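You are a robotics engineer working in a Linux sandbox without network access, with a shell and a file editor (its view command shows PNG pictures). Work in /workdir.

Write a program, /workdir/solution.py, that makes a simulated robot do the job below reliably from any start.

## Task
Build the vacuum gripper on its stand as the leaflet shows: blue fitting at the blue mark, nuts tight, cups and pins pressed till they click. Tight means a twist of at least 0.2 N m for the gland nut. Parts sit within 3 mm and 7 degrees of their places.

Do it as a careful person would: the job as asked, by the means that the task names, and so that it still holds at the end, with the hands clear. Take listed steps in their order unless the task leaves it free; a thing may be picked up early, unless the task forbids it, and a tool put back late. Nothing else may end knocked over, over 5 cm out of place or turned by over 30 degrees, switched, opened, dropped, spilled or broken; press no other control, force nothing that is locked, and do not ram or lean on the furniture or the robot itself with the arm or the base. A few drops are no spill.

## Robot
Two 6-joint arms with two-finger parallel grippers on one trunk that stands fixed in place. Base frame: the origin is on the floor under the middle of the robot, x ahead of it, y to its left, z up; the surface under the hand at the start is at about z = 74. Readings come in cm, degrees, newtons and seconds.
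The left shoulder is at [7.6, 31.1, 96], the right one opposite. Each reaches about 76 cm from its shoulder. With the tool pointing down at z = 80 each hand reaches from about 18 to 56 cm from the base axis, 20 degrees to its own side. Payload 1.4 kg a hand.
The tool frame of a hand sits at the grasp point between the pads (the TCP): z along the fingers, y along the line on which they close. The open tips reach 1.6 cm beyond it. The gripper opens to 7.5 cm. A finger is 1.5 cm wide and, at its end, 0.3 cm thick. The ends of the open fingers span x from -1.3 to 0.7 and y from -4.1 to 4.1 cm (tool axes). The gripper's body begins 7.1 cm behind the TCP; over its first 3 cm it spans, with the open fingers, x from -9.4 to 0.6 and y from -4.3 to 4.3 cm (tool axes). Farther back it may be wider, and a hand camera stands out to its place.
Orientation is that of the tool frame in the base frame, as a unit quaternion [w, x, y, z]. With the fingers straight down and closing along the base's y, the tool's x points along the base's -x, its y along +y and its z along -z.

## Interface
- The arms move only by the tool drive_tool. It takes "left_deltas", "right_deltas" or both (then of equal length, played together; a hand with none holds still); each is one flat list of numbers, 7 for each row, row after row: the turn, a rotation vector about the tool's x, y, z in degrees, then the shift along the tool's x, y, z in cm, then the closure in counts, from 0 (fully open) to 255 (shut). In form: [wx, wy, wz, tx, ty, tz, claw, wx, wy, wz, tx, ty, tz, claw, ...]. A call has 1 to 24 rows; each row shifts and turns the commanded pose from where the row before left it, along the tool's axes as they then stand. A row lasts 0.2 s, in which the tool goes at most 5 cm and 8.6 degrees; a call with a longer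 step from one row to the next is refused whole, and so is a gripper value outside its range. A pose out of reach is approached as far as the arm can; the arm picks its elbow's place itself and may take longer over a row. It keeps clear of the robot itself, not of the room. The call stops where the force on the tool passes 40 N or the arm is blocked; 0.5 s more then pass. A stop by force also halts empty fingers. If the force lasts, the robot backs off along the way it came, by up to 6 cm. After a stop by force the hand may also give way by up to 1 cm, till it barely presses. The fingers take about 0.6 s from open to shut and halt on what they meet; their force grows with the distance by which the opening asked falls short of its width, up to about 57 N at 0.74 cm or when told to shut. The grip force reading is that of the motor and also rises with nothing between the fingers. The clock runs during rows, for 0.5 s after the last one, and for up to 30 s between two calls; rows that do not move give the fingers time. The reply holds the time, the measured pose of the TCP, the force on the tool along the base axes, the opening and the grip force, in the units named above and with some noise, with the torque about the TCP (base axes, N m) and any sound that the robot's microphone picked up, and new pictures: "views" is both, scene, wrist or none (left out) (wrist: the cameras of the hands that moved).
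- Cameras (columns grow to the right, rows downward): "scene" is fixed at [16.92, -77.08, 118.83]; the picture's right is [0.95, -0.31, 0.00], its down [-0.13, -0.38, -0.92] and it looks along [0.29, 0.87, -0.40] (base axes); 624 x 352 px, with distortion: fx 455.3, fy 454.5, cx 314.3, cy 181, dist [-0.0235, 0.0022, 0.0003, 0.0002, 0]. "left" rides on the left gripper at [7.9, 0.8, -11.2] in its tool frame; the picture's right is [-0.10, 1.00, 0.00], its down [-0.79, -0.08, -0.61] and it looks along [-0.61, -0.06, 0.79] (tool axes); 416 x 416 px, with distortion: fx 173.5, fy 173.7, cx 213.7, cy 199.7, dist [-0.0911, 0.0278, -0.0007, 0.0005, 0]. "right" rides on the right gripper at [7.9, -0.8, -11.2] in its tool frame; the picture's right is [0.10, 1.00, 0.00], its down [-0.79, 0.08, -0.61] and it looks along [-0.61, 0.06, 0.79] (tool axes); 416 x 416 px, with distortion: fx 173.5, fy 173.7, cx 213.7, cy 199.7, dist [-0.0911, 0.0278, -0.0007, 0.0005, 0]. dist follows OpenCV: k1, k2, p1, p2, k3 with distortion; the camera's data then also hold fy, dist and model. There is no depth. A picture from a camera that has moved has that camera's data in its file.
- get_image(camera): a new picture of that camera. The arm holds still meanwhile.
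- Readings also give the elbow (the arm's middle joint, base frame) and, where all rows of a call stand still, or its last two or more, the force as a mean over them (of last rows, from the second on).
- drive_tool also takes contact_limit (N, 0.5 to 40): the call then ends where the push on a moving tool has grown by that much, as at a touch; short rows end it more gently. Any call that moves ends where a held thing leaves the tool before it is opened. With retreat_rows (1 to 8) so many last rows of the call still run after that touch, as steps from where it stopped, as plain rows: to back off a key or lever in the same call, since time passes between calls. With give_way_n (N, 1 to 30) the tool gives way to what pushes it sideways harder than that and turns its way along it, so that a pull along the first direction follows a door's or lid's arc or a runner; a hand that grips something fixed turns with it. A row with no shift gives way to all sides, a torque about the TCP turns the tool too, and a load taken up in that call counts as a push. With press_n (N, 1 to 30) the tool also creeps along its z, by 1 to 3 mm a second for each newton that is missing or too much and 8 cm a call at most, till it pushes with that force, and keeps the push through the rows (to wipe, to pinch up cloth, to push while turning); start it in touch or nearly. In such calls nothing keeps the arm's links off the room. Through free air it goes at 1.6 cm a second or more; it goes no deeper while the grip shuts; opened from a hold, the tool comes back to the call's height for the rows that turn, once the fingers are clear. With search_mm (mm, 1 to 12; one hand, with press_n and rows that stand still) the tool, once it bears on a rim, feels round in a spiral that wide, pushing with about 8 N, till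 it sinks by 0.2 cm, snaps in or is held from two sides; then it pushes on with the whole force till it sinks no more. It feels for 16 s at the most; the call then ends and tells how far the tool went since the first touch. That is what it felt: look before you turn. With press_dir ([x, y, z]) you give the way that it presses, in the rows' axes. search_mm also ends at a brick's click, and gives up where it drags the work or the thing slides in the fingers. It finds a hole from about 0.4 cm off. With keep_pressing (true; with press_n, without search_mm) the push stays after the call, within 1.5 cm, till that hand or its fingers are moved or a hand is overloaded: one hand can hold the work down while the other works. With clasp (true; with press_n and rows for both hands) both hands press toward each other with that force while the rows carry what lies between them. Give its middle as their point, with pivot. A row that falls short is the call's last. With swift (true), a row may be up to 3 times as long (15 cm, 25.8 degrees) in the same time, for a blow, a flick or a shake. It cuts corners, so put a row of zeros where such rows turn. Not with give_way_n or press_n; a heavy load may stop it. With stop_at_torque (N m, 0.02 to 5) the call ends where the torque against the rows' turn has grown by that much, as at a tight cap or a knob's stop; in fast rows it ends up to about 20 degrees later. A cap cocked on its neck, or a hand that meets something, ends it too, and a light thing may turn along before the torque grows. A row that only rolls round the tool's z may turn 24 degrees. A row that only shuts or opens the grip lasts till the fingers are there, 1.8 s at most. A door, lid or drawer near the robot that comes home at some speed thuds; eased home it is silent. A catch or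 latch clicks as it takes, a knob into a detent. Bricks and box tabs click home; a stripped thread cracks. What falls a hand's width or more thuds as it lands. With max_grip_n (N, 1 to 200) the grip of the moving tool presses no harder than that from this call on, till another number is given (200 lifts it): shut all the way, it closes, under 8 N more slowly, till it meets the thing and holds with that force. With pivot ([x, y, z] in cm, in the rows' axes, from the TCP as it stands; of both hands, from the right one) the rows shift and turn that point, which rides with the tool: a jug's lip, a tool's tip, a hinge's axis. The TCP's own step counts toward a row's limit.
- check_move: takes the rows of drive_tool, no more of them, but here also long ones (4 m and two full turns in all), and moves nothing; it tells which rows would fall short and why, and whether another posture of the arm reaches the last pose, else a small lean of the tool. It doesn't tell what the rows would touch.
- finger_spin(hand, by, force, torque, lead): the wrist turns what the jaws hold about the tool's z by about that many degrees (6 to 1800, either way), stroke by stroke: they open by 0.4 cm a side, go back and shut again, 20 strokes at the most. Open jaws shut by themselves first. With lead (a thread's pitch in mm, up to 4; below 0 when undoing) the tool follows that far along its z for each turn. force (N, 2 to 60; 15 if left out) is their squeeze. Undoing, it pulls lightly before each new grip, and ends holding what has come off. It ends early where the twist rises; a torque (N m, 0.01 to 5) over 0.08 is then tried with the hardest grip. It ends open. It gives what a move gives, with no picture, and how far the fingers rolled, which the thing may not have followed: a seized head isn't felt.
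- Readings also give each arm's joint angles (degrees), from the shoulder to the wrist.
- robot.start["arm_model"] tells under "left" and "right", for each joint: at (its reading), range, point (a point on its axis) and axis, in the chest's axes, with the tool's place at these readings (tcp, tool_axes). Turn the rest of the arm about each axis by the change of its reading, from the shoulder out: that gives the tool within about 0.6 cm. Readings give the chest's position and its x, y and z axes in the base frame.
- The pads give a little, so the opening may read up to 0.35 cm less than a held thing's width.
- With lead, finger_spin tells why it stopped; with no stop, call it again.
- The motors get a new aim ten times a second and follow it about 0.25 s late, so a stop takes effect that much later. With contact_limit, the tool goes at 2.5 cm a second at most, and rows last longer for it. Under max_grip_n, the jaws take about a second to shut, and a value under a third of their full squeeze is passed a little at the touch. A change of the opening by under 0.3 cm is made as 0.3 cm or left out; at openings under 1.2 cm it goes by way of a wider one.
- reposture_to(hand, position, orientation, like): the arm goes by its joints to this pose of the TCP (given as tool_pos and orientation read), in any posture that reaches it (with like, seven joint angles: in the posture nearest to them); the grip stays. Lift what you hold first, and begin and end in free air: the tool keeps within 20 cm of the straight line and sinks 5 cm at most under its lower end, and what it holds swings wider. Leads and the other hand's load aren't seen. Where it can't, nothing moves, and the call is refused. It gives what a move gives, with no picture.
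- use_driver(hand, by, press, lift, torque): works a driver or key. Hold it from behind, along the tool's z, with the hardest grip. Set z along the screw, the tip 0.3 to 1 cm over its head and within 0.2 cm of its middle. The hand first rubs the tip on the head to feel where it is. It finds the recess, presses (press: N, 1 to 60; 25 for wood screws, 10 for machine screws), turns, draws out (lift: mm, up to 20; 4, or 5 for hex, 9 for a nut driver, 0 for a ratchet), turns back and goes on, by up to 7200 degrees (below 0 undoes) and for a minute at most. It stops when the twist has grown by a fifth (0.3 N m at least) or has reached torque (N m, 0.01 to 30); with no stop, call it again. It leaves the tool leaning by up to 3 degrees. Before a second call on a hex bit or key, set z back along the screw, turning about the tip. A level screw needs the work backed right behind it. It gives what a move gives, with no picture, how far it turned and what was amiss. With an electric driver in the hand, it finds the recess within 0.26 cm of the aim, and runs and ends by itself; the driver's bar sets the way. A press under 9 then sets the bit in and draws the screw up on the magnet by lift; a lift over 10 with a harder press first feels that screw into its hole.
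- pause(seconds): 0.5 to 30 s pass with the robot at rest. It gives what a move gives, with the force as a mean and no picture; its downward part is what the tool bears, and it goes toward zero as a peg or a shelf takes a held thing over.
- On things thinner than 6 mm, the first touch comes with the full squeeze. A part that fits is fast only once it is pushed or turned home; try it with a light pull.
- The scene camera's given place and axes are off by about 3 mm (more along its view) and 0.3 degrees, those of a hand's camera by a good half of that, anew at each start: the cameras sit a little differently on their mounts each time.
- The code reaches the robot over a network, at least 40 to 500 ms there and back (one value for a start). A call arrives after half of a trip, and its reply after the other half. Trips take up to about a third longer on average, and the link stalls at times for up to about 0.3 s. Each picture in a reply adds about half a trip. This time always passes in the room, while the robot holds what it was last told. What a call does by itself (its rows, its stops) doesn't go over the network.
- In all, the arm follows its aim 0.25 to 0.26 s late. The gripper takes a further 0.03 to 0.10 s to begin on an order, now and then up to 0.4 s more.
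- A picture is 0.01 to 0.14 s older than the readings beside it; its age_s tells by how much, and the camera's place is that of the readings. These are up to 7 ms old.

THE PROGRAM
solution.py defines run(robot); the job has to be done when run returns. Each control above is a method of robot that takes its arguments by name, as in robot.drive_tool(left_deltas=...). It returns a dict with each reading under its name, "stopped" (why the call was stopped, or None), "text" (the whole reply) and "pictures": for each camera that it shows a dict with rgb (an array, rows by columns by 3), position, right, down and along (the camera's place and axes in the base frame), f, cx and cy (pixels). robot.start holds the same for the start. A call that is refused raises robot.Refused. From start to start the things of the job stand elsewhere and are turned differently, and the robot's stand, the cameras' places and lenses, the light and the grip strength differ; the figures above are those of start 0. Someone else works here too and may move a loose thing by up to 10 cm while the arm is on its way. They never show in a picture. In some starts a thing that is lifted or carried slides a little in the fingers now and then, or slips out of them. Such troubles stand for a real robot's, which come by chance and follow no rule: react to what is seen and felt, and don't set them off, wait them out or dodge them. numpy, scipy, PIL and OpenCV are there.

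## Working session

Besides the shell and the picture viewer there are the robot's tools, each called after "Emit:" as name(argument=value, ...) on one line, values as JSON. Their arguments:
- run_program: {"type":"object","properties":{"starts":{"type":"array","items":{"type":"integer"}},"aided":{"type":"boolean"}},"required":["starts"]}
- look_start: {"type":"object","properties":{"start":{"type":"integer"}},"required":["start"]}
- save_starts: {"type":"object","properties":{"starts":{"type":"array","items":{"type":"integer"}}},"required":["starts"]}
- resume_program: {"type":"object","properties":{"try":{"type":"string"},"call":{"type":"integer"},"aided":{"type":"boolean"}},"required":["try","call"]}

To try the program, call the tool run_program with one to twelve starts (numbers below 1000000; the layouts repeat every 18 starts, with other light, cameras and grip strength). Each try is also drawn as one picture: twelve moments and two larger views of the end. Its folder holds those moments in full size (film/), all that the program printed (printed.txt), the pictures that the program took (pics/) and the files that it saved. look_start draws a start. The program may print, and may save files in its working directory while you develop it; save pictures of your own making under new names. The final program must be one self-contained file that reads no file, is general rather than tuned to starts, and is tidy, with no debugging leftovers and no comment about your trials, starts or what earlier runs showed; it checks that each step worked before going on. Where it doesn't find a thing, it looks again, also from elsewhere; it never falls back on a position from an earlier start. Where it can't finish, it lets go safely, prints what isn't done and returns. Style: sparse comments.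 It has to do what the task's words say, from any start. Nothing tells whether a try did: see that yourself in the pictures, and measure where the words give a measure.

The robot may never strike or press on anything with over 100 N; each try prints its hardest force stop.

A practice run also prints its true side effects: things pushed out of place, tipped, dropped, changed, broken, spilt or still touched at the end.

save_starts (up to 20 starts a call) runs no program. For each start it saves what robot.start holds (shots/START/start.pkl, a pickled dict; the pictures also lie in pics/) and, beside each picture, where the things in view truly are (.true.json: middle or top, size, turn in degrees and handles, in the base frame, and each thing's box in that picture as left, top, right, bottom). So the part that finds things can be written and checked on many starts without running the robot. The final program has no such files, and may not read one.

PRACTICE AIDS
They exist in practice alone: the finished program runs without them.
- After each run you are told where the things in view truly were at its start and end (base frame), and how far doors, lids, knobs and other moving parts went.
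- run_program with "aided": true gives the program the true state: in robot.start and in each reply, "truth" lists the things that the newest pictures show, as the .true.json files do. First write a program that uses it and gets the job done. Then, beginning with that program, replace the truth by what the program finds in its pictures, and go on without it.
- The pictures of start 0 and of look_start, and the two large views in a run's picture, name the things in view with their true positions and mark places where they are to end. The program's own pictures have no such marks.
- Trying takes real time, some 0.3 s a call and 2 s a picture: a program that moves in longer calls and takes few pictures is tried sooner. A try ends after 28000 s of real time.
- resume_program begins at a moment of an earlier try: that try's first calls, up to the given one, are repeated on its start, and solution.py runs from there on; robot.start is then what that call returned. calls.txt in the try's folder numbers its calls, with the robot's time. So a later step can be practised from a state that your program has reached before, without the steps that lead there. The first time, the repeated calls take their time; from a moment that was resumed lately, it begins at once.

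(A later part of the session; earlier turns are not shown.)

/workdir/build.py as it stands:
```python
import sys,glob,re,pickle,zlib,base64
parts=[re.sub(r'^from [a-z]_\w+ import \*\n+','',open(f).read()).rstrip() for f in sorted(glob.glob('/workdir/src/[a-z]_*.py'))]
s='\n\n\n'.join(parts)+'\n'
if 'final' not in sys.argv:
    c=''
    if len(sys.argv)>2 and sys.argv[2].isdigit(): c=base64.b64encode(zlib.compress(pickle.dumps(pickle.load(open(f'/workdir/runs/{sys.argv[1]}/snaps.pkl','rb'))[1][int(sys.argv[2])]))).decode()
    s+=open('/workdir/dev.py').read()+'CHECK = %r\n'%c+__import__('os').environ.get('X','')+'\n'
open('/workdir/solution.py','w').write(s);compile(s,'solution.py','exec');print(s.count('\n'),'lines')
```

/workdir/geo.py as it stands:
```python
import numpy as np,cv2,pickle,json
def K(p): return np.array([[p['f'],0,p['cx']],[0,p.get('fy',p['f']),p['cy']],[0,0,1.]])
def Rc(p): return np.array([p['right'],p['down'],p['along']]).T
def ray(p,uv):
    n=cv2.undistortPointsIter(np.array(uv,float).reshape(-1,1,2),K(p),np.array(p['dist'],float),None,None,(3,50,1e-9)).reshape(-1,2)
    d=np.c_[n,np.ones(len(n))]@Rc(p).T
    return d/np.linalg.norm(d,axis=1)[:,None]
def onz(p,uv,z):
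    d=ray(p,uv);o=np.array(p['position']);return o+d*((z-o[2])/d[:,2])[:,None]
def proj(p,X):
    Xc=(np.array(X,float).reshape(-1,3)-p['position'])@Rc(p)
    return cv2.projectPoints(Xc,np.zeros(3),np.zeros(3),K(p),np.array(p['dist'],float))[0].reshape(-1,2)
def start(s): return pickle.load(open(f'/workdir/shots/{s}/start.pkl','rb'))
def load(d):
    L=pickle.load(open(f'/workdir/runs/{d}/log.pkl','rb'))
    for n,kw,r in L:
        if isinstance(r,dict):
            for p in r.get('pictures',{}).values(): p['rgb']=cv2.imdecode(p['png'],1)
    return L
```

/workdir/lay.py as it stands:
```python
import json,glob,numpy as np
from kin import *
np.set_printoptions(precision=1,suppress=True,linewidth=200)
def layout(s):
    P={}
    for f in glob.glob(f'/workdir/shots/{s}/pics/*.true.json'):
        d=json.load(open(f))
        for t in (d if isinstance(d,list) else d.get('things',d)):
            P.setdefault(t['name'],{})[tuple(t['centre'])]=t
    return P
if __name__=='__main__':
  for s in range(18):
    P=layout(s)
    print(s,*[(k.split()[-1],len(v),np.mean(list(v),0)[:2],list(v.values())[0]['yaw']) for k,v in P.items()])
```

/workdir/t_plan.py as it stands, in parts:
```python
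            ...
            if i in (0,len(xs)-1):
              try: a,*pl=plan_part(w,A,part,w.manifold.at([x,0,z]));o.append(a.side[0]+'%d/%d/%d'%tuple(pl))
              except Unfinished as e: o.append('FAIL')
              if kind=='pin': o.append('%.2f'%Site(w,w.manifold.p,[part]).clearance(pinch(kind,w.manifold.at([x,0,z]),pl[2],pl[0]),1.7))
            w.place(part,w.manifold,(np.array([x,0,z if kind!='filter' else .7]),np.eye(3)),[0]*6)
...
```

```bash
cd /workdir && cat src/h_job.py
```

```text
from g_plan import *

LOOKOUTS = [(33, 28, -10, 15), (33, 8, -25, 15), (43, 12, -10, 15), (22, 12, -10, 0), (22, 30, 0, 0), (43, 32, 0, 15),
            (48, 14, 10, 25), (50, 30, -20, 25)]
# For each part: the height of its foot when seated, how far over that it meets the rim, and how near it is fed.
SEATS = {'filter': (2.43, 0.57, 0.25), 'stem': (1.9, 1.1, 0.3), 'nut': (2.8, 4.4, 0.2), 'cup': (6.3, 0.9, 0.6), 'pin': (0.82, 1.2, 0.8)}
LEADS = {'filter': 0.04, 'nut': -0.04, 'cup': -0.08}  # how far ahead of its seat a part is aimed at first
STEPS = ([(kind, x) for kind in ('filter', 'stem') for x in PORTS] + [(kind, x) for x in PORTS for kind in ('nut', 'twist')]
         + [('cup', x) for x in PORTS] + [('pin', x) for x in PIN_HOLES])


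class Job:
    def __init__(self, robot):
        self.bench = Bench(robot.start)
        self.arms = [Arm(robot, self.bench, side) for side in self.bench.tools]
        self.bar, self.fitted, self.out, self.origin = self.bench.manifold, {}, set(self.arms), None

    def use(self, arm):
        for other in self.arms:
            if other in self.out - {arm}:
                other.travel((np.array([26, 42 * other.sign, 98]), aim(10 * other.sign, 10)))
        self.out = {arm}
        return arm

    def scout(self, arm, pose):
        self.use(arm).claw = 0.0
        arm.travel(pose, look=True)
        for body in self.bench.large:
            if body in self.bench.missing:
                self.bench.acquire(arm.view, body)
        return arm.view

    def lookouts(self, places):
        return [(arm, (np.array([x, y * arm.sign, 100]), aim(heading * arm.sign, tilt)))
                for arm in self.arms for x, y, heading, tilt in places]

    def survey(self):
        for lookout in self.lookouts(LOOKOUTS[:3]):
            self.scout(*lookout)
        for body in self.bench.large:
            self.find(body)

    def examine(self, part, spot):
        """Looks closely, from several sides, at what may be a lost part."""
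        guesses = []
        for i, lookout in enumerate(plan_views(self.bench, self.arms, spot, 4)):
            if part in self.bench.missing and (guesses or i < 2):
                view = self.scout(*lookout)
                fresh = [ghost for ghost in self.bench.guesses(view, part) if np.linalg.norm(ghost.p - spot) < 8]
                self.bench.recover(view, part, fresh, guesses)
                guesses += fresh

    def find(self, body):
        """Looks for a missing thing, first round the place where it was last."""
        bench, examined = self.bench, []
        if body not in bench.missing:
            return
        near = bench.last_seen.get(body, np.array([45, 0, TABLE]))
        lookouts = sorted(self.lookouts(LOOKOUTS), key=lambda lookout: np.linalg.norm(lookout[1][0] + [8, 0, 0] - near))
        for lookout in (plan_views(bench, self.arms, np.r_[near[:2], TABLE + 1.5], 2) if body in bench.parts else []) + lookouts:
            view = self.scout(*lookout)
            guesses = bench.guesses(view, body) if body in bench.parts else []
            for ghost in sorted(guesses, key=lambda ghost: np.linalg.norm(ghost.p - near) / 30 - ghost.overlap):
                if body in bench.missing and all(np.linalg.norm(ghost.p - spot) > 4 for spot in examined):
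                    examined.append(ghost.p)
                    self.examine(body, ghost.p)
            if body not in bench.missing:
                return
        raise Unfinished(f'a {body.kind} is nowhere to be seen')

    def choose(self, kind):
        """The handiest loose part of a kind."""
        parts = [part for part in self.bench.parts if part.kind == kind and part not in self.fitted.values()]
        for body in dict.fromkeys(body for part in parts for body in part.lineage()):
            with suppress(Unfinished):
                self.find(body)
        parts = [part for part in parts if not self.bench.missing & set(part.lineage())]
        if not parts:
            raise Unfinished(f'a {kind} is nowhere to be seen')
        return min(parts, key=lambda part: (part.R[2, 2] < 0.9, part in self.bench.last_seen))

    def confirm(self, arm, body):
        """Checks in the arm's last picture that a loose thing and its tray are where they are taken to be."""
        for thing in body.lineage()[::-1]:
            loose = thing not in (self.bench.stand, *self.fitted.values())
            if loose and arm.view.fits[thing][1] > (2 if thing is body else 40):
                self.bench.refit(arm.view, thing, [0.4, 0.4, 0, 0, 0, 3])
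                if max(arm.view.fits[thing][0], self.bench.agreement(arm.view, thing)) < 0.3:
                    self.bench.lose(thing)
                    raise Setback(f'a {thing.kind} is gone')

    def hold(self, arm, body):
        """Books the body as held: it lies flat against the pads, midway between them."""
        self.bench.attach(body, arm.tool)
        p, R = body.local
        axis = R[:, 2]
        grasped = p + axis * ((PAD - p) @ axis)
        if body is self.bar:
            grasped = PAD - R[:, 1] * ((PAD - p) @ R[:, 1])
            turn = rot(np.degrees(np.cross(R[:, 1], [0, np.sign(R[1, 1]), 0])))
        else:
            turn = rot(np.degrees(np.cross(axis, unit(axis * [1, 0, 1]))))
        self.bench.place(body, arm.tool, (grasped * [1, 0, 1] + turn @ (p - grasped), turn @ R), [0] * 6)
        self.bench.loosen(body, [0.04, 0.02, 0.04, 0.7, 1.2, 0.7], (arm.tool.at(PAD), arm.tool.R))

    def misfit(self, body, pose):
        """The shift and the turn that bring a body to a pose; a round part keeps its spin, and slight turns are left out."""
        if body is self.bar:
            turn = rotvec(body.R.T @ pose[1])
            return pose[0] - body.p, body.R @ (turn * (np.abs(turn) > [2, 0.7, 0.3]))
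        turn = np.degrees(np.cross(body.R[:, 2], pose[1][:, 2]))
        return pose[0] - body.p, turn * (np.linalg.norm(turn) > 2)

    def carrying(self, arm, body, pose):
        R = rot(self.misfit(body, pose)[1])
        return pose[0] + R @ (arm.tool.p - body.p), R @ arm.tool.R

    def steer(self, arm, body, pose, gain, sink=None, rows=3, **options):
        shift, turn = self.misfit(body, pose)
        shift = np.r_[shift[:2] * gain, min(shift[2], 0) if sink is None else -sink]
        arm.creep(body.p, shift, turn * gain * (not arm.tool.bound), rows, **options)

    def reach(self, arm, body, pose, opening):
        """Brings the open hand round a body, to a pose that is asked anew after each picture."""
        if self.use(arm).tool.width > opening + 2:
            arm.grip(opening)
        arm.claw = 255 * (1 - opening / 7.5)
        arm.travel(raised(pose(), 4), look=True)
        self.confirm(arm, body)
        arm.move(raised(pose(), 1.0), 0.8, look=True)
        self.confirm(arm, body)
        for height, gain, slack in ((0.35, 0.8, 0), (0, 0.5, 0), (0, 0.5, 0.15)):
            if arm.push > 10 and (arm.tool.p - pose()[0])[2] > 0.5:
                raise Setback(f'something is in the way of a {body.kind}')
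            if arm.push <= 10 and np.linalg.norm(arm.tool.p - pose()[0]) > slack:
                self.steer(arm, arm.tool, raised(pose(), height), gain)

    def take(self, arm, body, pose):
        _, width, opening = GRIPS[body.kind]
        self.reach(arm, body, pose, opening + 0.6)
        arm.grip(0, 15 if body.kind == 'cup' else 200)  # squeezed harder, a cup clings to its peg
        if not 0.62 * width < arm.tool.width < width + 0.25:
            self.bench.loosen(body, [0.3, 0.3, 0, 0, 0, 3])
            raise Setback(f'the fingers miss a {body.kind}')
        if body.parent:
            self.bench.loosen(body.parent, [0.03, 0.03, 0, 0, 0, 0.2])
        self.hold(arm, body)
        self.origin = arm.tool.pose
        arm.lift(3.5, 0.8, look=True)
        if body.kind == 'cup':
            arm.grip(0)

    def carry(self, arm, pose):
        self.bench.loosen(arm.held, [0.03, 0, 0.06, 0, 1, 0], (arm.tool.at(PAD), arm.tool.R))
        arm.travel(pose, look=True)
        self.bench.refit(arm.view, arm.held, [0.3, 0, 0.4, 0, 10, 0], (arm.tool.at(PAD), arm.tool.R))

    def align(self, arm, body, rim):
        """Brings a held body to just over a rim."""
        arm.move(self.carrying(arm, body, raised(rim(), 1.2)), 0.5)
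        self.steer(arm, body, raised(rim(), 0.75), 0.7, look=True)
        self.bench.refit(arm.view, body, [0.3, 0, 0.4, 0, 10, 0], (arm.tool.at(PAD), arm.tool.R))
        for height in (0.45, 0.35, 0.3, 0.3, 0.3):
            self.steer(arm, body, raised(rim(), height), 0.5)
            if np.linalg.norm((rim()[0] - body.p)[:2]) < 0.13:
                break

    def feed(self, arm, body, seat, rim, depth, offset):
        """Lowers a held body past a rim; tells whether it got within the depth over its seat, and the way that it went."""
        target = lambda: (seat()[0] + offset + UP * rim, seat()[1])
        self.align(arm, body, target)
        arm.tool.bound, trail = True, [body.p - seat()[0]]
        for _ in range(20):
            height = trail[-1][2]
            near = height > rim - 0.2
            sink = 0.9 if 1.2 < height < rim - 1.3 else min(height + 0.15, 0.5)
            self.steer(arm, body, target() if near else seat(), 0.35 if near else 0.2, sink, 7 if near else 3)
            if arm.push > 6 or (body.p - seat()[0])[2] < depth:
                arm.look()
            trail.append(body.p - seat()[0])
            if min(np.linalg.norm((trail[-1] - centre)[:2]) for centre in (offset, 0)) > 0.4:
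                break
            if trail[-1][2] < depth or arm.push > 8.5:
                return trail[-1][2] < depth + 0.13, trail
        return False, trail

    def insert(self, arm, body, seat, rim, depth, snaps=False):
        """Feeds a body in; after each miss it lifts and aims at the likeliest place that is left."""
        offsets = np.mgrid[-0.6:0.61:0.04, -0.6:0.61:0.04, :1].reshape(3, -1).T
        across = unit(arm.tool.R[:, 1] * [1, 1, 0])
        ahead = offsets @ np.cross(across, UP) - LEADS.get(body.kind, 0)
        odds = np.exp(-0.5 * ((offsets @ across / 0.08) ** 2 + (ahead / 0.18) ** 2))
        for _ in range(12):
            entered, trail = self.feed(arm, body, seat, rim, depth, offsets[odds.argmax()] * (0.5 if body is self.bar else 1))
            if (snaps and arm.clicked) or (entered and (not snaps or self.press(arm, body, seat))):
                return
            odds *= 1 - 0.6 * np.exp(-0.5 * ((offsets[:, None] - trail)[..., :2] ** 2).sum(2).min(1) / 0.12 ** 2)
            arm.relax()
            arm.lift((seat()[0] - body.p)[2] + rim + 1.7, 0.6, look=True)
        raise Setback(f'a {body.kind} does not go in')

    def release(self, arm, body, support, opening):
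        if arm.push > 6:
            arm.relax()
        self.bench.attach(body, support)
        self.bench.loosen(body, [0.05, 0.05, 0.1, 2, 2, 0])
        if support is self.bar:
            self.bench.loosen(support, [0.03, 0.03, 0, 0.2, 0, 0.2])
        arm.open(opening)

    def mount(self):
        bar, bench = self.bar, self.bench
        self.find(bar)
        goal = raised(bench.stand.pose, BED)
        arm, grasp, lean, place, last_lean = plan_manifold(bench, self.arms, goal)
        self.take(arm, bar, lambda: bar_grasp(bar.pose, *grasp, lean))
        seat = lambda: compose(bench.stand.pose, (UP * BED, rot([last_lean, 0, 0]))) if place is goal else place
        self.carry(arm, self.carrying(arm, bar, raised(seat(), 3)))
        self.insert(arm, bar, seat, 0.73 * (place is goal), 0.15 + abs(last_lean) / 40)
        self.release(arm, bar, None, 5.0)
        if place is goal:
            bench.place(bar, bench.stand, raised(LEVEL, BED), [0.06, 0.06, 0.02, 0.3, 0.1, 0.4])
        else:
            bench.place(bar, None, place, [0.3, 0.3, 0.01, 0.03, 0.03, 2])
        arm.lift(4, look=True)
        self.confirm(arm, bar)
        if place is not goal:
            raise Setback('the manifold is not yet on the stand')
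        return bar

    def press(self, arm, part, seat):
        """Pushes a held part home; tells whether it clicked."""
        for _ in range(13):
            *aside, height = part.p - seat()[0]
            if arm.clicked or arm.push > 28 or np.linalg.norm(aside) > 0.7 or height < -0.5:
                break
            self.steer(arm, part, seat(), 0.3, 0.15, force=3)
        return arm.clicked

    def fit(self, kind, x):
        bar, bench, part = self.bar, self.bench, self.choose(kind)
        if part.R[2, 2] < 0.9:
            arm, heading, first, second = plan_tumble(bench, self.arms, part)
            self.take(arm, part, lambda: nip(waist(part), heading, first))
            self.put_aside(arm, second)
            raise Setback(f'a {kind} has fallen over')
        level, rim, depth = SEATS[kind]
        seat = lambda: compose(bar.pose, (np.array([x, 0, level]), np.eye(3)))
        arm, tilt, first, second = plan_part(bench, self.arms, part, seat()[0])
        self.take(arm, part, lambda: pinch(kind, part.p, first, tilt))
        if second is None:
            self.put_aside(arm, tilt)
            raise Setback(f'a {kind} needs another grasp')
        self.carry(arm, pinch(kind, seat()[0] + UP * (rim + (4.2 if kind == 'pin' else 2.2)), second, tilt))
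        arm.heard = ''
        self.insert(arm, part, seat, rim, depth, kind in ('cup', 'pin'))
        self.release(arm, part, bar, GRIPS[kind][2])
        bench.place(part, bar, (np.array([x, 0, 0.7 if kind == 'filter' else level]), np.eye(3)), [0.06, 0.06, 0.08, 1.5, 1.5, 0])
        arm.lift(5, 1.0, look=True)
        self.confirm(arm, part)
        if kind == 'filter' and not bench.filled(arm.view, x):
            if not any(bench.filled(self.scout(*lookout), x) for lookout in plan_views(bench, self.arms, seat()[0], 2)):
                bench.lose(part)
                raise Setback('a filter is not in its port')
        return part

    def tighten(self, x):
        nut = self.fitted['nut', x]
        arm, tilt, first, last = plan_strokes(self.bench, self.arms, nut)
        level = lambda: (nut.p - self.bar.p) @ self.bar.R[:, 2]
        grasp = lambda heading: pinch('nut', self.bar.at([x, 0, level()]), heading, tilt)
        heading = lambda: np.degrees(np.arctan2(-arm.tool.R[0, 1], arm.tool.R[1, 1]))
        arc = lambda a, b, step: np.linspace(a, b, int(abs(b - a) / step) + 2)[1:]

        def turn(angle, step, torque):
            p, R, centre = *arm.tool.pose, self.bar.at([x, 0, level()])
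            arm.tool.bound = True
            sink = UP * 0.15 * (arm.push < 5)
            stopped = arm.follow([(centre + rz(a) @ (p - centre) - sink, rz(a) @ R) for a in arc(0, -angle, step)], stop_at_torque=torque)
            return 'torque' in (stopped or '') or arm.twist > torque + 0.05

        self.reach(arm, nut, lambda: grasp(first), 4.0)
        seated, turned = level() < 2.45, 0
        for _ in range(int(2200 / (first - last)) + 6):
            arm.grip(0, 200 if seated else 40)
            if abs(arm.tool.width - GRIPS['nut'][1]) > 0.3:
                raise Setback('the fingers miss a nut')
            tight = seated and turn(min(first - last - 12, 40), 2, 0.35) and turn(12, 1.5, 0.3)
            seated = not seated and (turn(first - last, 8, 0.18) or turned > 1200)
            turned += first - heading()
            if arm.tool.width < 2.2:
                raise Setback('the fingers slip off a nut')
            arm.relax()
            arm.open(3.8)
            self.bench.loosen(self.bar, [0.03, 0.03, 0, 0.2, 0, 0.2])
            self.bench.loosen(nut, [0, 0, 0.1, 0, 0, 0])
            if tight:
                before = level()
                arm.lift(5.5, 1.0, look=True)
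                if min(before, level()) > 2.6:
                    raise Setback('a nut binds before it is down')
                return nut
            arm.follow([grasp(h) for h in arc(heading(), first, 14)], swift=True, look=True)
            self.steer(arm, arm.tool, grasp(first), 0.8)
        raise Unfinished('a nut does not get tight')

    def lower(self, arm):
        """Lowers what the hand holds until it rests, and lets go of it."""
        body, arm.tool.bound = arm.held, True
        for _ in range(40):
            gap = lowest([body, arm.tool]) - TABLE
            if arm.push < 8 and gap > 0.1:
                arm.creep(body.p, -UP * min(gap, 0.5), np.zeros(3), 3)
        self.release(arm, body, None, GRIPS[body.kind][2])
        self.bench.lose(body)
        arm.lift(4)

    def put_aside(self, arm, tilt=None):
        """Sets down what the hand holds: the manifold where it was, an upright long part in its hole, any other on the mat."""
        bench, body = self.bench, arm.held
        if body is self.bar:
            pose, socketed = raised(self.origin, 1.5), False
        else:
            pose, socketed = plan_aside(bench, arm, np.degrees(np.arctan2(*-self.origin[1][2, ::2])) if tilt is None else tilt)
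        self.carry(arm, pose)
        if not socketed:
            return self.lower(arm)
        self.insert(arm, body, lambda: compose(bench.rack.pose, bench.homes[body]), 1.15, 0.3)
        self.release(arm, body, bench.rack, GRIPS[body.kind][2])
        bench.place(body, bench.rack, bench.homes[body], [0.05, 0.05, 0.02, 1.5, 1.5, 0])
        arm.lift(5, 1.0)

    def let_go(self):
        """Frees the hand at work and raises it."""
        for arm in self.out:
            for way in (self.put_aside, self.put_aside, self.lower):
                with suppress(Unfinished):
                    if arm.held:
                        arm.relax()
                        way(arm)
            with suppress(Unfinished):
                if arm.claw == 255 and not arm.held:
                    arm.relax()
                    arm.open(arm.tool.width + 1.2)
                arm.move(arm.aloft(arm.tool.pose))

    def persist(self, step, *arguments):
        for arm in self.arms:
            arm.setbacks = []
        for _ in range(10):
            try:
                return step(*arguments)
            except Setback as setback:
                reason = setback
                for arm in self.out:
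                    arm.setbacks.append(arm.tool.q)
                self.let_go()
        raise Unfinished(reason)

    def run(self):
        spoilt = set()
        try:
            if not self.fitted:
                self.persist(self.survey)
                self.fitted['manifold', 0] = self.persist(self.mount)
            for kind, x in STEPS:
                try:
                    if x not in spoilt and (kind, x) not in self.fitted:
                        self.fitted[kind, x] = self.persist(self.tighten, x) if kind == 'twist' else self.persist(self.fit, kind, x)
                except Unfinished as reason:
                    print(f'Gave up at {x:+.0f} cm along the manifold: {reason}.')
                    spoilt.add(x)
                    self.let_go()
        except Unfinished as reason:
            print(f'The manifold is not on the stand: {reason}.')
        self.let_go()
        with suppress(Unfinished):
            self.persist(self.use, None)
        left = [f'{kind} at {x:+.0f} cm' for kind, x in STEPS if (kind, x) not in self.fitted]
        print('Not done: ' + ', '.join(left) + '.' if left else 'The vacuum gripper is built.')


def run(robot):
    Job(robot).run()
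```

```bash
cd /workdir && cat src/f_arm.py; cat dev.py
```

```text
from e_find import *


class Unfinished(Exception):
    """The job cannot go on."""


class Setback(Unfinished):
    """A step has failed and may be tried again."""


def raised(pose, height):
    return pose[0] + UP * height, pose[1]


def between(a, b, stride, swing):
    """Poses on the straight way from a to b, in steps no longer than the stride and the swing."""
    way, turn = b[0] - a[0], rotvec(a[1].T @ b[1])
    n = int(max(np.linalg.norm(way) / stride, np.linalg.norm(turn) / swing)) + 1
    return [(a[0] + way * s, a[1] @ rot(turn * s)) for s in np.arange(1, n + 1) / n]


class Arm:
    """Moves one hand. Poses are true ones, as the bench estimates them; each joint is led by its friction's play."""
    PLAY = np.array([0.02, 0.23, 0.08, 0.68, 0.4, 0.8])
    SERVO_GIVE = np.array([0.15, 0.15, 0.2, 0.45, 1.5, 1.5])  # degrees per N m
    WHOLE_GIVE = np.array([0.2, 0.2, 0.25, 0.9, 2.0, 2.0])

    def __init__(self, robot, bench, side):
        self.robot, self.bench, self.side = robot, bench, side
        self.tool, self.kin = bench.tools[side], bench.tools[side].kin
        self.sign = 1 if side == 'left' else -1
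        self.claw, self.reply, self.view, self.heard = 0.0, robot.start, None, ''
        self.sense, self.strain, self.setbacks = np.zeros(6), np.zeros(6), []

    @property
    def push(self):
        return self.reply[self.side + '_ft_force'][2]

    @property
    def twist(self):
        return self.reply[self.side + '_wrist_torque'][2]

    @property
    def clicked(self):
        return 'snap' in self.heard or 'click' in self.heard

    @property
    def held(self):
        return next((body for body in self.bench.bodies() if body.parent is self.tool), None)

    def command(self, q):
        return compose(self.kin.forward(q + self.strain + self.PLAY * self.sense), self.tool.slip)

    def send(self, path, hold=0, look=False, **options):
        swing = 25 if options.get('swift') else 8.5
        path = path[:1] + [pose for a, b in zip(path, path[1:]) for pose in between(a, b, 4.9, swing)]
        rows = [np.r_[rotvec(a[1].T @ b[1]), a[1].T @ (b[0] - a[0]), self.claw] for a, b in zip(path, path[1:])]
        rows += [np.r_[np.zeros(6), self.claw]] * hold
        for i in range(0, len(rows), 24):
            if look and i + 24 >= len(rows):
                options['views'] = 'wrist'
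            try:
                self.reply = self.robot.drive_tool(**{self.side + '_deltas': np.ravel(rows[i:i + 24]).tolist()}, **options)
            except self.robot.Refused as refusal:
                raise Setback(refusal)
            self.heard += self.reply.get('heard') or ''
            self.bench.read(self.reply)
            if self.reply['stopped'] or 'out of reach' in self.reply['text']:
                self.sense, self.strain = np.zeros(6), np.zeros(6)
                if not self.reply['stopped']:
                    raise Setback('a place is out of reach')
                break
        if self.held and self.tool.width < 0.3:
            body = self.held
            self.bench.lose(body)
            raise Setback(f'a {body.kind} slipped out of the fingers')
        if look:
            self.look(self.reply.get('pictures'))
        return self.reply['stopped']

    def rates(self, point):
        """How a point that rides with the hand shifts and turns for a degree of each joint."""
        J = self.tool.jacobian[:, :6]
        return np.vstack([J[:3] + np.radians(np.cross(J[3:].T, point)).T, J[3:]])

    def torques(self, force):
        return np.degrees(self.rates(self.tool.at([0, 0, 1.5]))[:3]).T @ force / 100

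    def drive(self, joints, keep=1.0, **options):
        """Goes through these joint readings; in contact it books how far the command runs ahead as strain."""
        joints = [self.tool.q] + joints
        path = [self.command(joints[0])]
        for a, b, strain in zip(joints, joints[1:], np.linspace(self.strain, self.strain * keep, len(joints))[1:]):
            self.sense, self.strain = np.clip(self.sense + (b - a) / 0.05, -1, 1) * keep, strain
            path.append(self.command(b))
        stopped = self.send(path, **options)
        short = np.linalg.norm(self.kin.forward(joints[-1])[0] - self.tool.reading[0]) > 2.5
        if (self.tool.bound or short) and not stopped:
            self.strain = self.strain + joints[-1] - self.tool.q
        if short and keep and not self.tool.bound:
            self.relax()
            raise Setback('something is in the way of the arm')
        return stopped

    def relax(self):
        """Takes the command back to where the hand is, so that it no longer pushes."""
        back = (self.WHOLE_GIVE - self.SERVO_GIVE) * self.torques(UP * self.tool.load)
        self.tool.bound = False
        self.drive(list(np.linspace(self.tool.q, self.tool.q + back, 3 + int(self.tool.load / 8))[1:]), keep=0)

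    def look(self, pictures=None):
        pictures = pictures or self.robot.get_image(camera=self.side)['pictures']
        self.view = View(pictures[self.side], self.bench.cameras[self.side])
        self.bench.digest(self.view)

    def joints(self, pose):
        """The joint readings for a pose; where it is out of reach the hand leans as little as will do."""
        across = np.cross(UP, unit(pose[0] * [1, 1, 0] - np.r_[self.kin.base, 0]))
        for lean in sorted(range(-40, 41, 2), key=abs):
            q = self.tool.joints_for((pose[0], rot(across * lean) @ pose[1]))
            if self.kin.margin(q) > 1 and q[2] - self.kin.zero[2] > 15:
                return q
        raise Setback('a place is out of reach')

    def follow(self, poses, **options):
        return self.drive([self.joints(pose) for pose in poses], **options)

    def move(self, pose, stride=1.0, **options):
        return self.follow(between(self.tool.pose, pose, stride, 6), **options)

    def lift(self, height, stride=1.5, **options):
        return self.move(raised(self.tool.pose, height), stride, **options)

    def aloft(self, pose):
        """The pose, raised until the hand and what it holds are over all things on the table."""
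        carried = self.bench.bodies(self.tool)
        top = max(b.at(surface(s))[:, 2].max() for b in self.bench.large + self.bench.parts if b not in carried for s in b.solids)
        points = [(b.at(surface(s)) - self.tool.p) @ self.tool.R for b in carried for s in b.solids]
        low = (np.vstack(points + [h.points for h in hand_hulls(4)]) @ pose[1][2]).min() + pose[0][2]
        return raised(pose, max(top + 2 + 2 * (self.held is self.bench.manifold) - low, 0))

    def travel(self, pose, **options):
        """Rises, swings across by the joints and comes down on the pose."""
        rise, fall = ([self.joints(p) for p in [end] + between(end, self.aloft(end), 1.6, 6)] for end in (self.tool.pose, pose))
        for n in range(1, 99):
            path = np.linspace(rise[-1], fall[-1], n + 1)
            if all(len(between(*map(self.kin.forward, pair), 3.5, 7)) == 1 for pair in zip(path, path[1:])):
                break
        across = [self.joints(self.aloft(self.tool.pose_at(q))) for q in path[1:-1]]
        return self.drive(rise[1:] + across + fall[::-1], hold=1, **options)

    def grip(self, width, force=200, **options):
        self.claw = float(np.clip(255 * (1 - width / 7.5), 0, 255))
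        self.send([], hold=1 + (width == 0), max_grip_n=force, **options)

    def open(self, width):
        self.tool.bound = False
        for _ in range(3):
            if self.claw == 255 or self.tool.width < width - 0.3:
                self.grip(width)
        self.strain = np.zeros(6)

    def creep(self, point, shift, turn, rows, force=0.0, **options):
        """A small move of a point that rides with the hand: sideways first and without the wrist, whose play is large."""
        J = self.rates(point)
        aside = np.linalg.solve(J, np.r_[0, 0, 0, turn]) + np.r_[np.linalg.solve(J[:3, :3], shift * [1, 1, 0]), 0, 0, 0]
        down = np.linalg.solve(J, np.eye(6)[2]) * shift[2] + self.WHOLE_GIVE * self.torques(-UP * force)
        return self.drive([self.tool.q + aside * min(i / 2, 1) + down * i / rows for i in range(1, rows + 1)], **options)


import pickle as _pk, traceback as _tb, time as _tm, base64 as _b64, zlib as _zl, re as _re
np.set_printoptions(precision=2, suppress=True, linewidth=250)
def _f(v, n=2): return '[' + ' '.join(('%.*f' % (n, x)).replace('0.', '.', 1) if abs(x) < 1 else '%.*f' % (n, x) for x in np.ravel(v)) + ']'
class Rec:
    def __init__(s, robot):
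        s._r = robot; s.start = robot.start; s.Refused = robot.Refused; s.log = [('start', {}, s._slim(robot.start))]
        s.out = open('o.txt', 'w'); s.snaps = []; s.checks = {}; s.base = 0
    def _slim(s, r):
        d = dict(r)
        d['pictures'] = {k: {**{a: b for a, b in p.items() if a != 'rgb'}, 'png': cv2.imencode('.png', p['rgb'])[1]} for k, p in (r.get('pictures') or {}).items()}
        return d
    def say(s, *a): print(*a, file=s.out, flush=True)
    def n(s): return len(s.log) - 1 + s.base
    def __getattr__(s, n):
        f = getattr(s._r, n)
        def g(**kw):
            assert len(s.log) < LIMIT, 'call limit'
            r = f(**kw); s.log.append((n, dict(kw), s._slim(r))); return r
        return g
def _rel(b):
    w = b.world; ref = w.stand if b is w.manifold else w.manifold
    p, R = compose(invert(ref.pose), b.pose)
    return b.kind + _f(p) + (_f(rotvec(R), 1) if b is w.manifold else _f(np.degrees(R[:2, 2]), 1))
def _tru(b, r):
    h = {'manifold': 3, 'filter': 1.2, 'stem': 5.3, 'nut': 1.4, 'cup': 2, 'pin': 5}[b.kind]; c = b.at([0, -.85 * (b.kind == 'manifold'), h / 2])
    T = [t for t in r.get('truth') or [] if t['name'].endswith(b.kind)]
    if not T: return ''
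    t = min(T, key=lambda t: np.linalg.norm(t['centre'] - c)); d = t['centre'] - c
    return '' if np.linalg.norm(d) > 4 else '~' + _f(b.world.stand.R.T @ d, 1) + 'y%d t%d' % (t['yaw'], t['tilt'])
def _lost(b, r):
    if b.kind not in LENGTHS: return ''
    C = [p.at([0, 0, LENGTHS[b.kind] / 2]) for p in b.world.parts if p.kind == b.kind]
    return ' '.join(_f(t['centre'], 1) + 'y%d t%d' % (t['yaw'], t['tilt']) for t in r.get('truth') or [] if t['name'].endswith(b.kind) and np.linalg.norm(np.array(C) - t['centre'], axis=1).min() > 1.3)
_run = run
def run(robot):
    rec = Rec(robot); t0 = _tm.time(); jobs = []; focus = []; seen = []
    read0, digest0, init0 = Bench.read, Bench.digest, Job.__init__
    def read(w, r):
        read0(w, r)
        kw = rec.log[-1][1]; side = 'left' if 'left_deltas' in kw else 'right'; t = w.tools[side]
        held = [b for b in w.bodies() if b.parent is t]
        if held: focus[:] = held
        rows = np.reshape(kw.get(side + '_deltas', []), (-1, 7))
        extra = {k: v for k, v in r.items() if not k.startswith(('left', 'right', 'chest', 'clock', 'text', 'stopped', 'pict', 'truth', 'arm_model'))}
        rec.say(rec.n(), side[0], '%dr' % len(rows), *['%s=%s' % (k[:7], v) for k, v in kw.items() if not k.endswith(('deltas', 'dir', 'views')) and v != 200], *([_rel(b) for b in held] or [_f(t.p)]),
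                'F' + _f(r.get(side + '_mean force', r[side + '_ft_force']), 0), 'T%.2f' % r[side + '_wrist_torque'][2], 'w%.2f/%d' % (t.width, r[side + '_grasp_force']), (r['stopped'] or '')[:110], extra or '', *[_tru(b, r) for b in focus])
    def snap(w, v):
        rec.snaps.append((rec.n(), len(rec.log) - 1, v.camera.parent.side, [f.pose for f in w.frames], [t.width for t in w.tools.values()]))
    def digest(w, v, *a, **k):
        t = v.camera.parent; p0 = t.p - w.stand.p; o = digest0(w, v, *a, **k); snap(w, v)
        rec.say('    look', _f(t.p - w.stand.p - p0), *['%s%d/%d' % (b.kind[0], 100 * v.fits[b][0], v.fits[b][1]) for b in w.large if v.fits[b][1] > 15], *[_rel(b) + '%d/%d' % (100 * v.fits[b][0], v.fits[b][1]) for b in focus], *['!' + b.kind + _lost(b, rec.log[-1][2]) for b in w.missing if seen.append(b) or seen.count(b) < 5])
        return o
    def recover(w, v, part, *a):
        recover0(w, v, part, *a); snap(w, v)
        if part not in w.missing: rec.say('!! found', part.kind, _f(part.at(UP * LENGTHS[part.kind] / 2), 1), _f(part.R[:, 2]), '@%d' % rec.n(), _tru(part, rec.log[-1][2]))
    recover0, Bench.recover = Bench.recover, recover
    def init(j, *a):
        init0(j, *a); jobs.append(j)
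        if CHECK:
            c = _pk.loads(_zl.decompress(_b64.b64decode(CHECK))); w = j.bench; F = w.frames; rec.base = c['n']
            w.restore((c['x'], c['P'], [(None if i is None else F[i], l) for i, l in c['links']])); w.missing = {F[i] for i in c['missing']}
            j.fitted = {k: F[i] for k, i in c['fitted'].items()}; j.out = {a for a in j.arms if a.side in c['out']}
            for a, cl in zip(j.arms, c['claws']): a.claw = cl
    def traced(name, f):
        def g(j, *a, **k):
            w = j.bench; F = w.frames
            if name in CHECKPOINTS:
                rec.checks[rec.n()] = dict(n=rec.n(), x=w.x.copy(), P=w.P.copy(), links=[(F.index(f.parent) if f.parent else None, f.local) for f in F], missing=[F.index(b) for b in w.missing],
                                           fitted={k: F.index(v) for k, v in j.fitted.items()}, out=[a.side for a in j.out if a], claws=[a.claw for a in j.arms])
            rec.say('>>', name, *[getattr(x, 'side', None) or getattr(x, 'kind', None) or (x if isinstance(x, (str, int, float)) else '.') for x in a], '@%d' % rec.n(), '%ds' % (_tm.time() - t0))
            try: return f(j, *a, **k)
            except Exception as e:
                if not hasattr(e, 'said'): e.said = 1; rec.say('!!', name, type(e).__name__, e, '@%d' % rec.n())
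                raise
        return g
    old = dict(vars(Job))
    Bench.read, Bench.digest, Job.__init__ = read, digest, init
    for name, f in old.items():
        if callable(f) and name not in QUIET: setattr(Job, name, traced(name, f))
    try: _run(rec)
    except Exception: print(_tb.format_exc()[-60:]); rec.say(_tb.format_exc())
    finally:
        Bench.read, Bench.digest, Bench.recover = read0, digest0, recover0
        for name, f in old.items():
            if callable(f): setattr(Job, name, f)
        rec.say('END', '%ds' % (_tm.time() - t0), *[_rel(b) for b in jobs[0].fitted.values()]); rec.out.close()
        _pk.dump(rec.log, open('log.pkl', 'wb')); _pk.dump((rec.snaps, rec.checks), open('snaps.pkl', 'wb'))
QUIET = ('__init__', 'use', 'hold', 'run', 'steer', 'misfit', 'carrying', 'reach', 'release', 'confirm', 'lookouts', 'persist', 'find', 'insert', 'carry', 'align', 'choose')
LIMIT = 1300
CHECKPOINTS = ('fit', 'mount', 'tighten')
```

```bash
cd /workdir && sed -i "s/'%d\/%d\/%d'%tuple(pl)/'%s\/%s\/%s'%tuple(pl)/; s/if kind=='pin': o.append/if kind=='pin' and pl[2] is not None: o.append/; s/Site(w,w.manifold.p,\[part\])/Site(w,w.manifold.p,part)/" t_plan.py && export OMP_NUM_THREADS=1 && (python t_plan.py 2 4 7 14 0 1 3 > o1.txt 2>&1 & python t_plan.py 15 5 9 10 11 12 16 17 > o2.txt 2>&1; wait; cat o1.txt o2.txt)
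```

```text
2 r (0, 180, 25) 0 0 0.8s | filter l20/100/0 l-15/-40/None stem l10/0/-10 l15/-50/-20 nut l15/-50/-10 r15/50/20 cup l20/-40/-10 r15/0/20 pin l20/-70/0 0.33 l20/-70/0 0.33 7.2s
4 l (-2, 180, 0) 10 0 1.4s | filter l20/100/0 l25/-100/-30 stem l10/10/-10 l15/-40/-20 nut l25/-40/-10 r15/0/20 cup l35/-40/-10 r15/0/20 pin l20/70/0 0.33 l20/-70/0 0.33 6.0s
7 r (4, 0, -15) 0 0 1.0s | filter l-25/50/None r25/70/0 stem l10/50/-20 l25/0/-40 nut r30/70/30 r15/0/10 cup r25/10/30 r20/0/10 pin l20/70/0 0.33 l25/-60/0 0.44 6.0s
14 l (0, 180, -15) 0 3 0.5s | filter l25/10/0 l35/0/-20 stem l25/10/-10 l35/0/-30 nut l25/-40/-10 r30/0/30 cup l30/-40/-10 r35/0/20 pin l25/10/0 0.44 l35/0/-10 0.42 3.1s
0 l (-2, 180, -15) 0 0 0.6s | filter l15/0/0 l25/0/-30 stem l20/0/-10 l25/-10/-30 nut r30/10/40 r15/0/20 cup r35/10/40 r20/0/20 pin l20/0/0 0.33 l25/0/0 0.44 5.4s
1 l (-4, 180, -15) 0 0 0.9s | filter l10/60/0 l20/-10/-30 stem l15/10/-10 l20/0/-30 nut l-5/-40/10 r15/80/20 cup l15/-60/-10 r15/50/20 pin l20/10/0 0.33 l25/0/0 0.44 6.7s
3 l (0, 0, 25) 0 0 1.1s | filter l15/0/-30 l5/-10/None stem l15/0/-20 l35/-10/-40 nut r25/0/30 r20/-10/10 cup r30/0/30 r20/0/10 pin l25/0/0 0.44 l30/-10/-10 0.32 5.9s
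15 l (0, 0, 0) -10 0 0.6s | filter l15/10/0 l25/0/-30 stem l20/10/-10 l25/0/-20 nut l20/-30/-10 r30/10/30 cup l20/-30/-10 r30/10/30 pin l20/10/0 0.33 l25/10/0 0.44 5.2s
5 r (2, 180, 12) 0 0 1.1s | filter l15/10/0 l20/-50/-30 stem l15/10/-10 l20/0/-30 nut r25/10/40 r15/0/20 cup r30/10/40 r15/0/20 pin l20/10/0 0.33 l25/0/0 0.44 6.6s
9 l (0, 0, 12) 0 0 0.6s | filter l15/10/0 l20/70/-30 stem l15/10/-10 l20/0/-30 nut l20/-60/-10 r20/0/20 cup l20/-40/-10 r20/10/20 pin l20/10/0 0.33 l25/10/0 0.44 6.1s
10 l (-2, 0, 35) 5 0 0.5s | filter l15/-40/0 r25/40/30 stem l20/0/-10 l35/-10/-30 nut l20/-40/-10 r20/0/20 cup l25/-30/-10 r25/0/20 pin l25/-10/0 0.44 l35/-10/-10 0.42 4.4s
11 l (0, 0, 25) 0 0 0.8s | filter l20/0/-30 l10/-10/None stem l20/0/-20 l35/-10/-40 nut r25/50/30 r15/0/10 cup r30/10/30 r15/0/10 pin l25/-10/0 0.44 l35/-10/-10 0.42 6.2s
12 r (4, 0, 0) 0 0 0.8s | filter l15/0/-30 l10/-10/None stem l20/0/-20 l35/-10/-40 nut r25/10/30 r15/-10/10 cup r30/0/30 r15/-10/10 pin l25/0/0 0.44 l35/0/-10 0.42 5.3s
16 l (0, 0, 12) 0 0 0.5s | filter l15/10/0 l25/0/-30 stem l20/10/-10 l25/0/-20 nut l20/-30/-10 r30/10/30 cup l25/-30/-10 r30/10/30 pin l25/10/0 0.44 l25/10/0 0.44 4.4s
17 r (0, 0, -15) 0 0 1.1s | filter l15/0/-30 r25/40/0 stem l15/0/-20 l35/-10/-40 nut r15/0/20 r10/-40/10 cup r20/0/20 r15/-10/10 pin l20/-10/0 0.33 r35/40/0 0.65 4.5s
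```

```bash
cd /workdir && X='STEPS=[s for s in STEPS if s[1] in (9.23,6.155) and s[0]!="twist"]' python build.py
```

```text
1761 lines
```

Emit:
run_program(starts=[57], aided=true)

```text
start 57: the program ran to its end; ended at 312 s after 130 calls; force stops 0; side effects: none; picture: runs/024_start57/film.png
truly, at the start (base frame, cm): gripper manifold middle [32.0, 3.7, 75.5], turned 48.0 degrees; bronze filter middle [37.5, 32.1, 76.4], turned -105.0 degrees; cup stem middle [46.2, 29.7, 77.3], turned -105.0 degrees; bronze filter middle [36.5, 28.2, 76.4], turned -105.0 degrees; cup stem middle [45.1, 25.9, 77.3], turned -105.0 degrees; bronze filter middle [35.4, 24.3, 76.4], turned -105.0 degrees; cup stem middle [44.1, 22.0, 77.3], turned -105.0 degrees; bronze filter middle [34.4, 20.5, 76.4], turned -105.0 degrees; cup stem middle [43.1, 18.1, 77.3], turned -105.0 degrees; gland nut middle [51.7, -23.0, 75.5], turned -94.0 degrees; suction cup middle [57.5, -23.4, 75.8], turned -94.0 degrees; gland nut middle [51.4, -27.8, 75.5], turned -94.0 degrees; suction cup middle [57.1, -28.2, 75.8], turned -94.0 degrees; gland nut middle [51.0, -32.6, 75.5], turned -94.0 degrees; suction cup middle [56.8, -33.0, 75.8], turned -94.0 degrees; gland nut middle [50.6, -37.3, 75.5], turned -94.0 degrees
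truly, at the end (base frame, cm): gripper manifold middle [45.9, -2.5, 78.1], turned -90.0 degrees; cup stem middle [46.8, -11.7, 81.1], turned -144.0 degrees; bronze filter middle [36.5, 28.2, 76.4], turned -105.0 degrees; cup stem middle [45.2, 25.9, 77.3], turned -105.0 degrees; bronze filter middle [35.4, 24.3, 76.4], turned -105.0 degrees; cup stem middle [44.1, 22.0, 77.3], turned -105.0 degrees; bronze filter middle [34.4, 20.5, 76.4], turned -105.0 degrees; cup stem middle [43.1, 18.1, 77.3], turned -105.0 degrees; gland nut middle [46.8, -11.7, 80.1], turned -84.0 degrees; suction cup middle [46.8, -11.7, 84.0], turned -86.0 degrees; gland nut middle [51.4, -27.7, 75.5], turned -95.0 degrees; suction cup middle [57.2, -28.2, 75.8], turned -94.0 degrees; gland nut middle [51.0, -32.5, 75.5], turned -95.0 degrees; suction cup middle [56.8, -33.0, 75.8], turned -94.0 degrees; gland nut middle [50.6, -37.3, 75.5], turned -95.0 degrees; suction cup middle [56.4, -37.8, 75.8], turned -95.0 degrees
The vacuum gripper is built.
```

```bash
cd /workdir && cat ev.sh && ./ev.sh 024_start57 '' 150 | head -70
```

```text
#!/bin/bash
grep '^!!\|^>> \(fit\|exam\|put_a\|lower\|scout\|take\|tighten\|mount\)' runs/$1/o.txt | sed 's/>> scout \(.\).*@\([0-9]*\).*/\1\2/; s/ [0-9]*s$//; s/>> \(examine\|take\|put_aside\|lower\) \(.\).*@/\1-\2@/; s/ Setback//' | tr '\n' ' ' | sed 's/>> \(fit\|tighten\|mount\)/\n\1/g' | grep "${2:-.}" | cut -c1-${3:-500}
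l0 l2 l3 r4 r6 r7 
mount @8 take-l@8 
fit filter 9.23 @27 take-l@27 
fit stem 9.23 @43 take-l@43 
fit nut 9.23 @59 take-r@59 
fit cup 9.23 @83 take-r@83 
fit pin 6.155 @103 take-l@103 
```

```bash
cd /workdir && rm -rf old/src_025 && cp -r src old/src_025 && python build.py && df -h . | tail -1
```

```text
1761 lines
/dev/vda        252G  6.3G   75G   8% /
```

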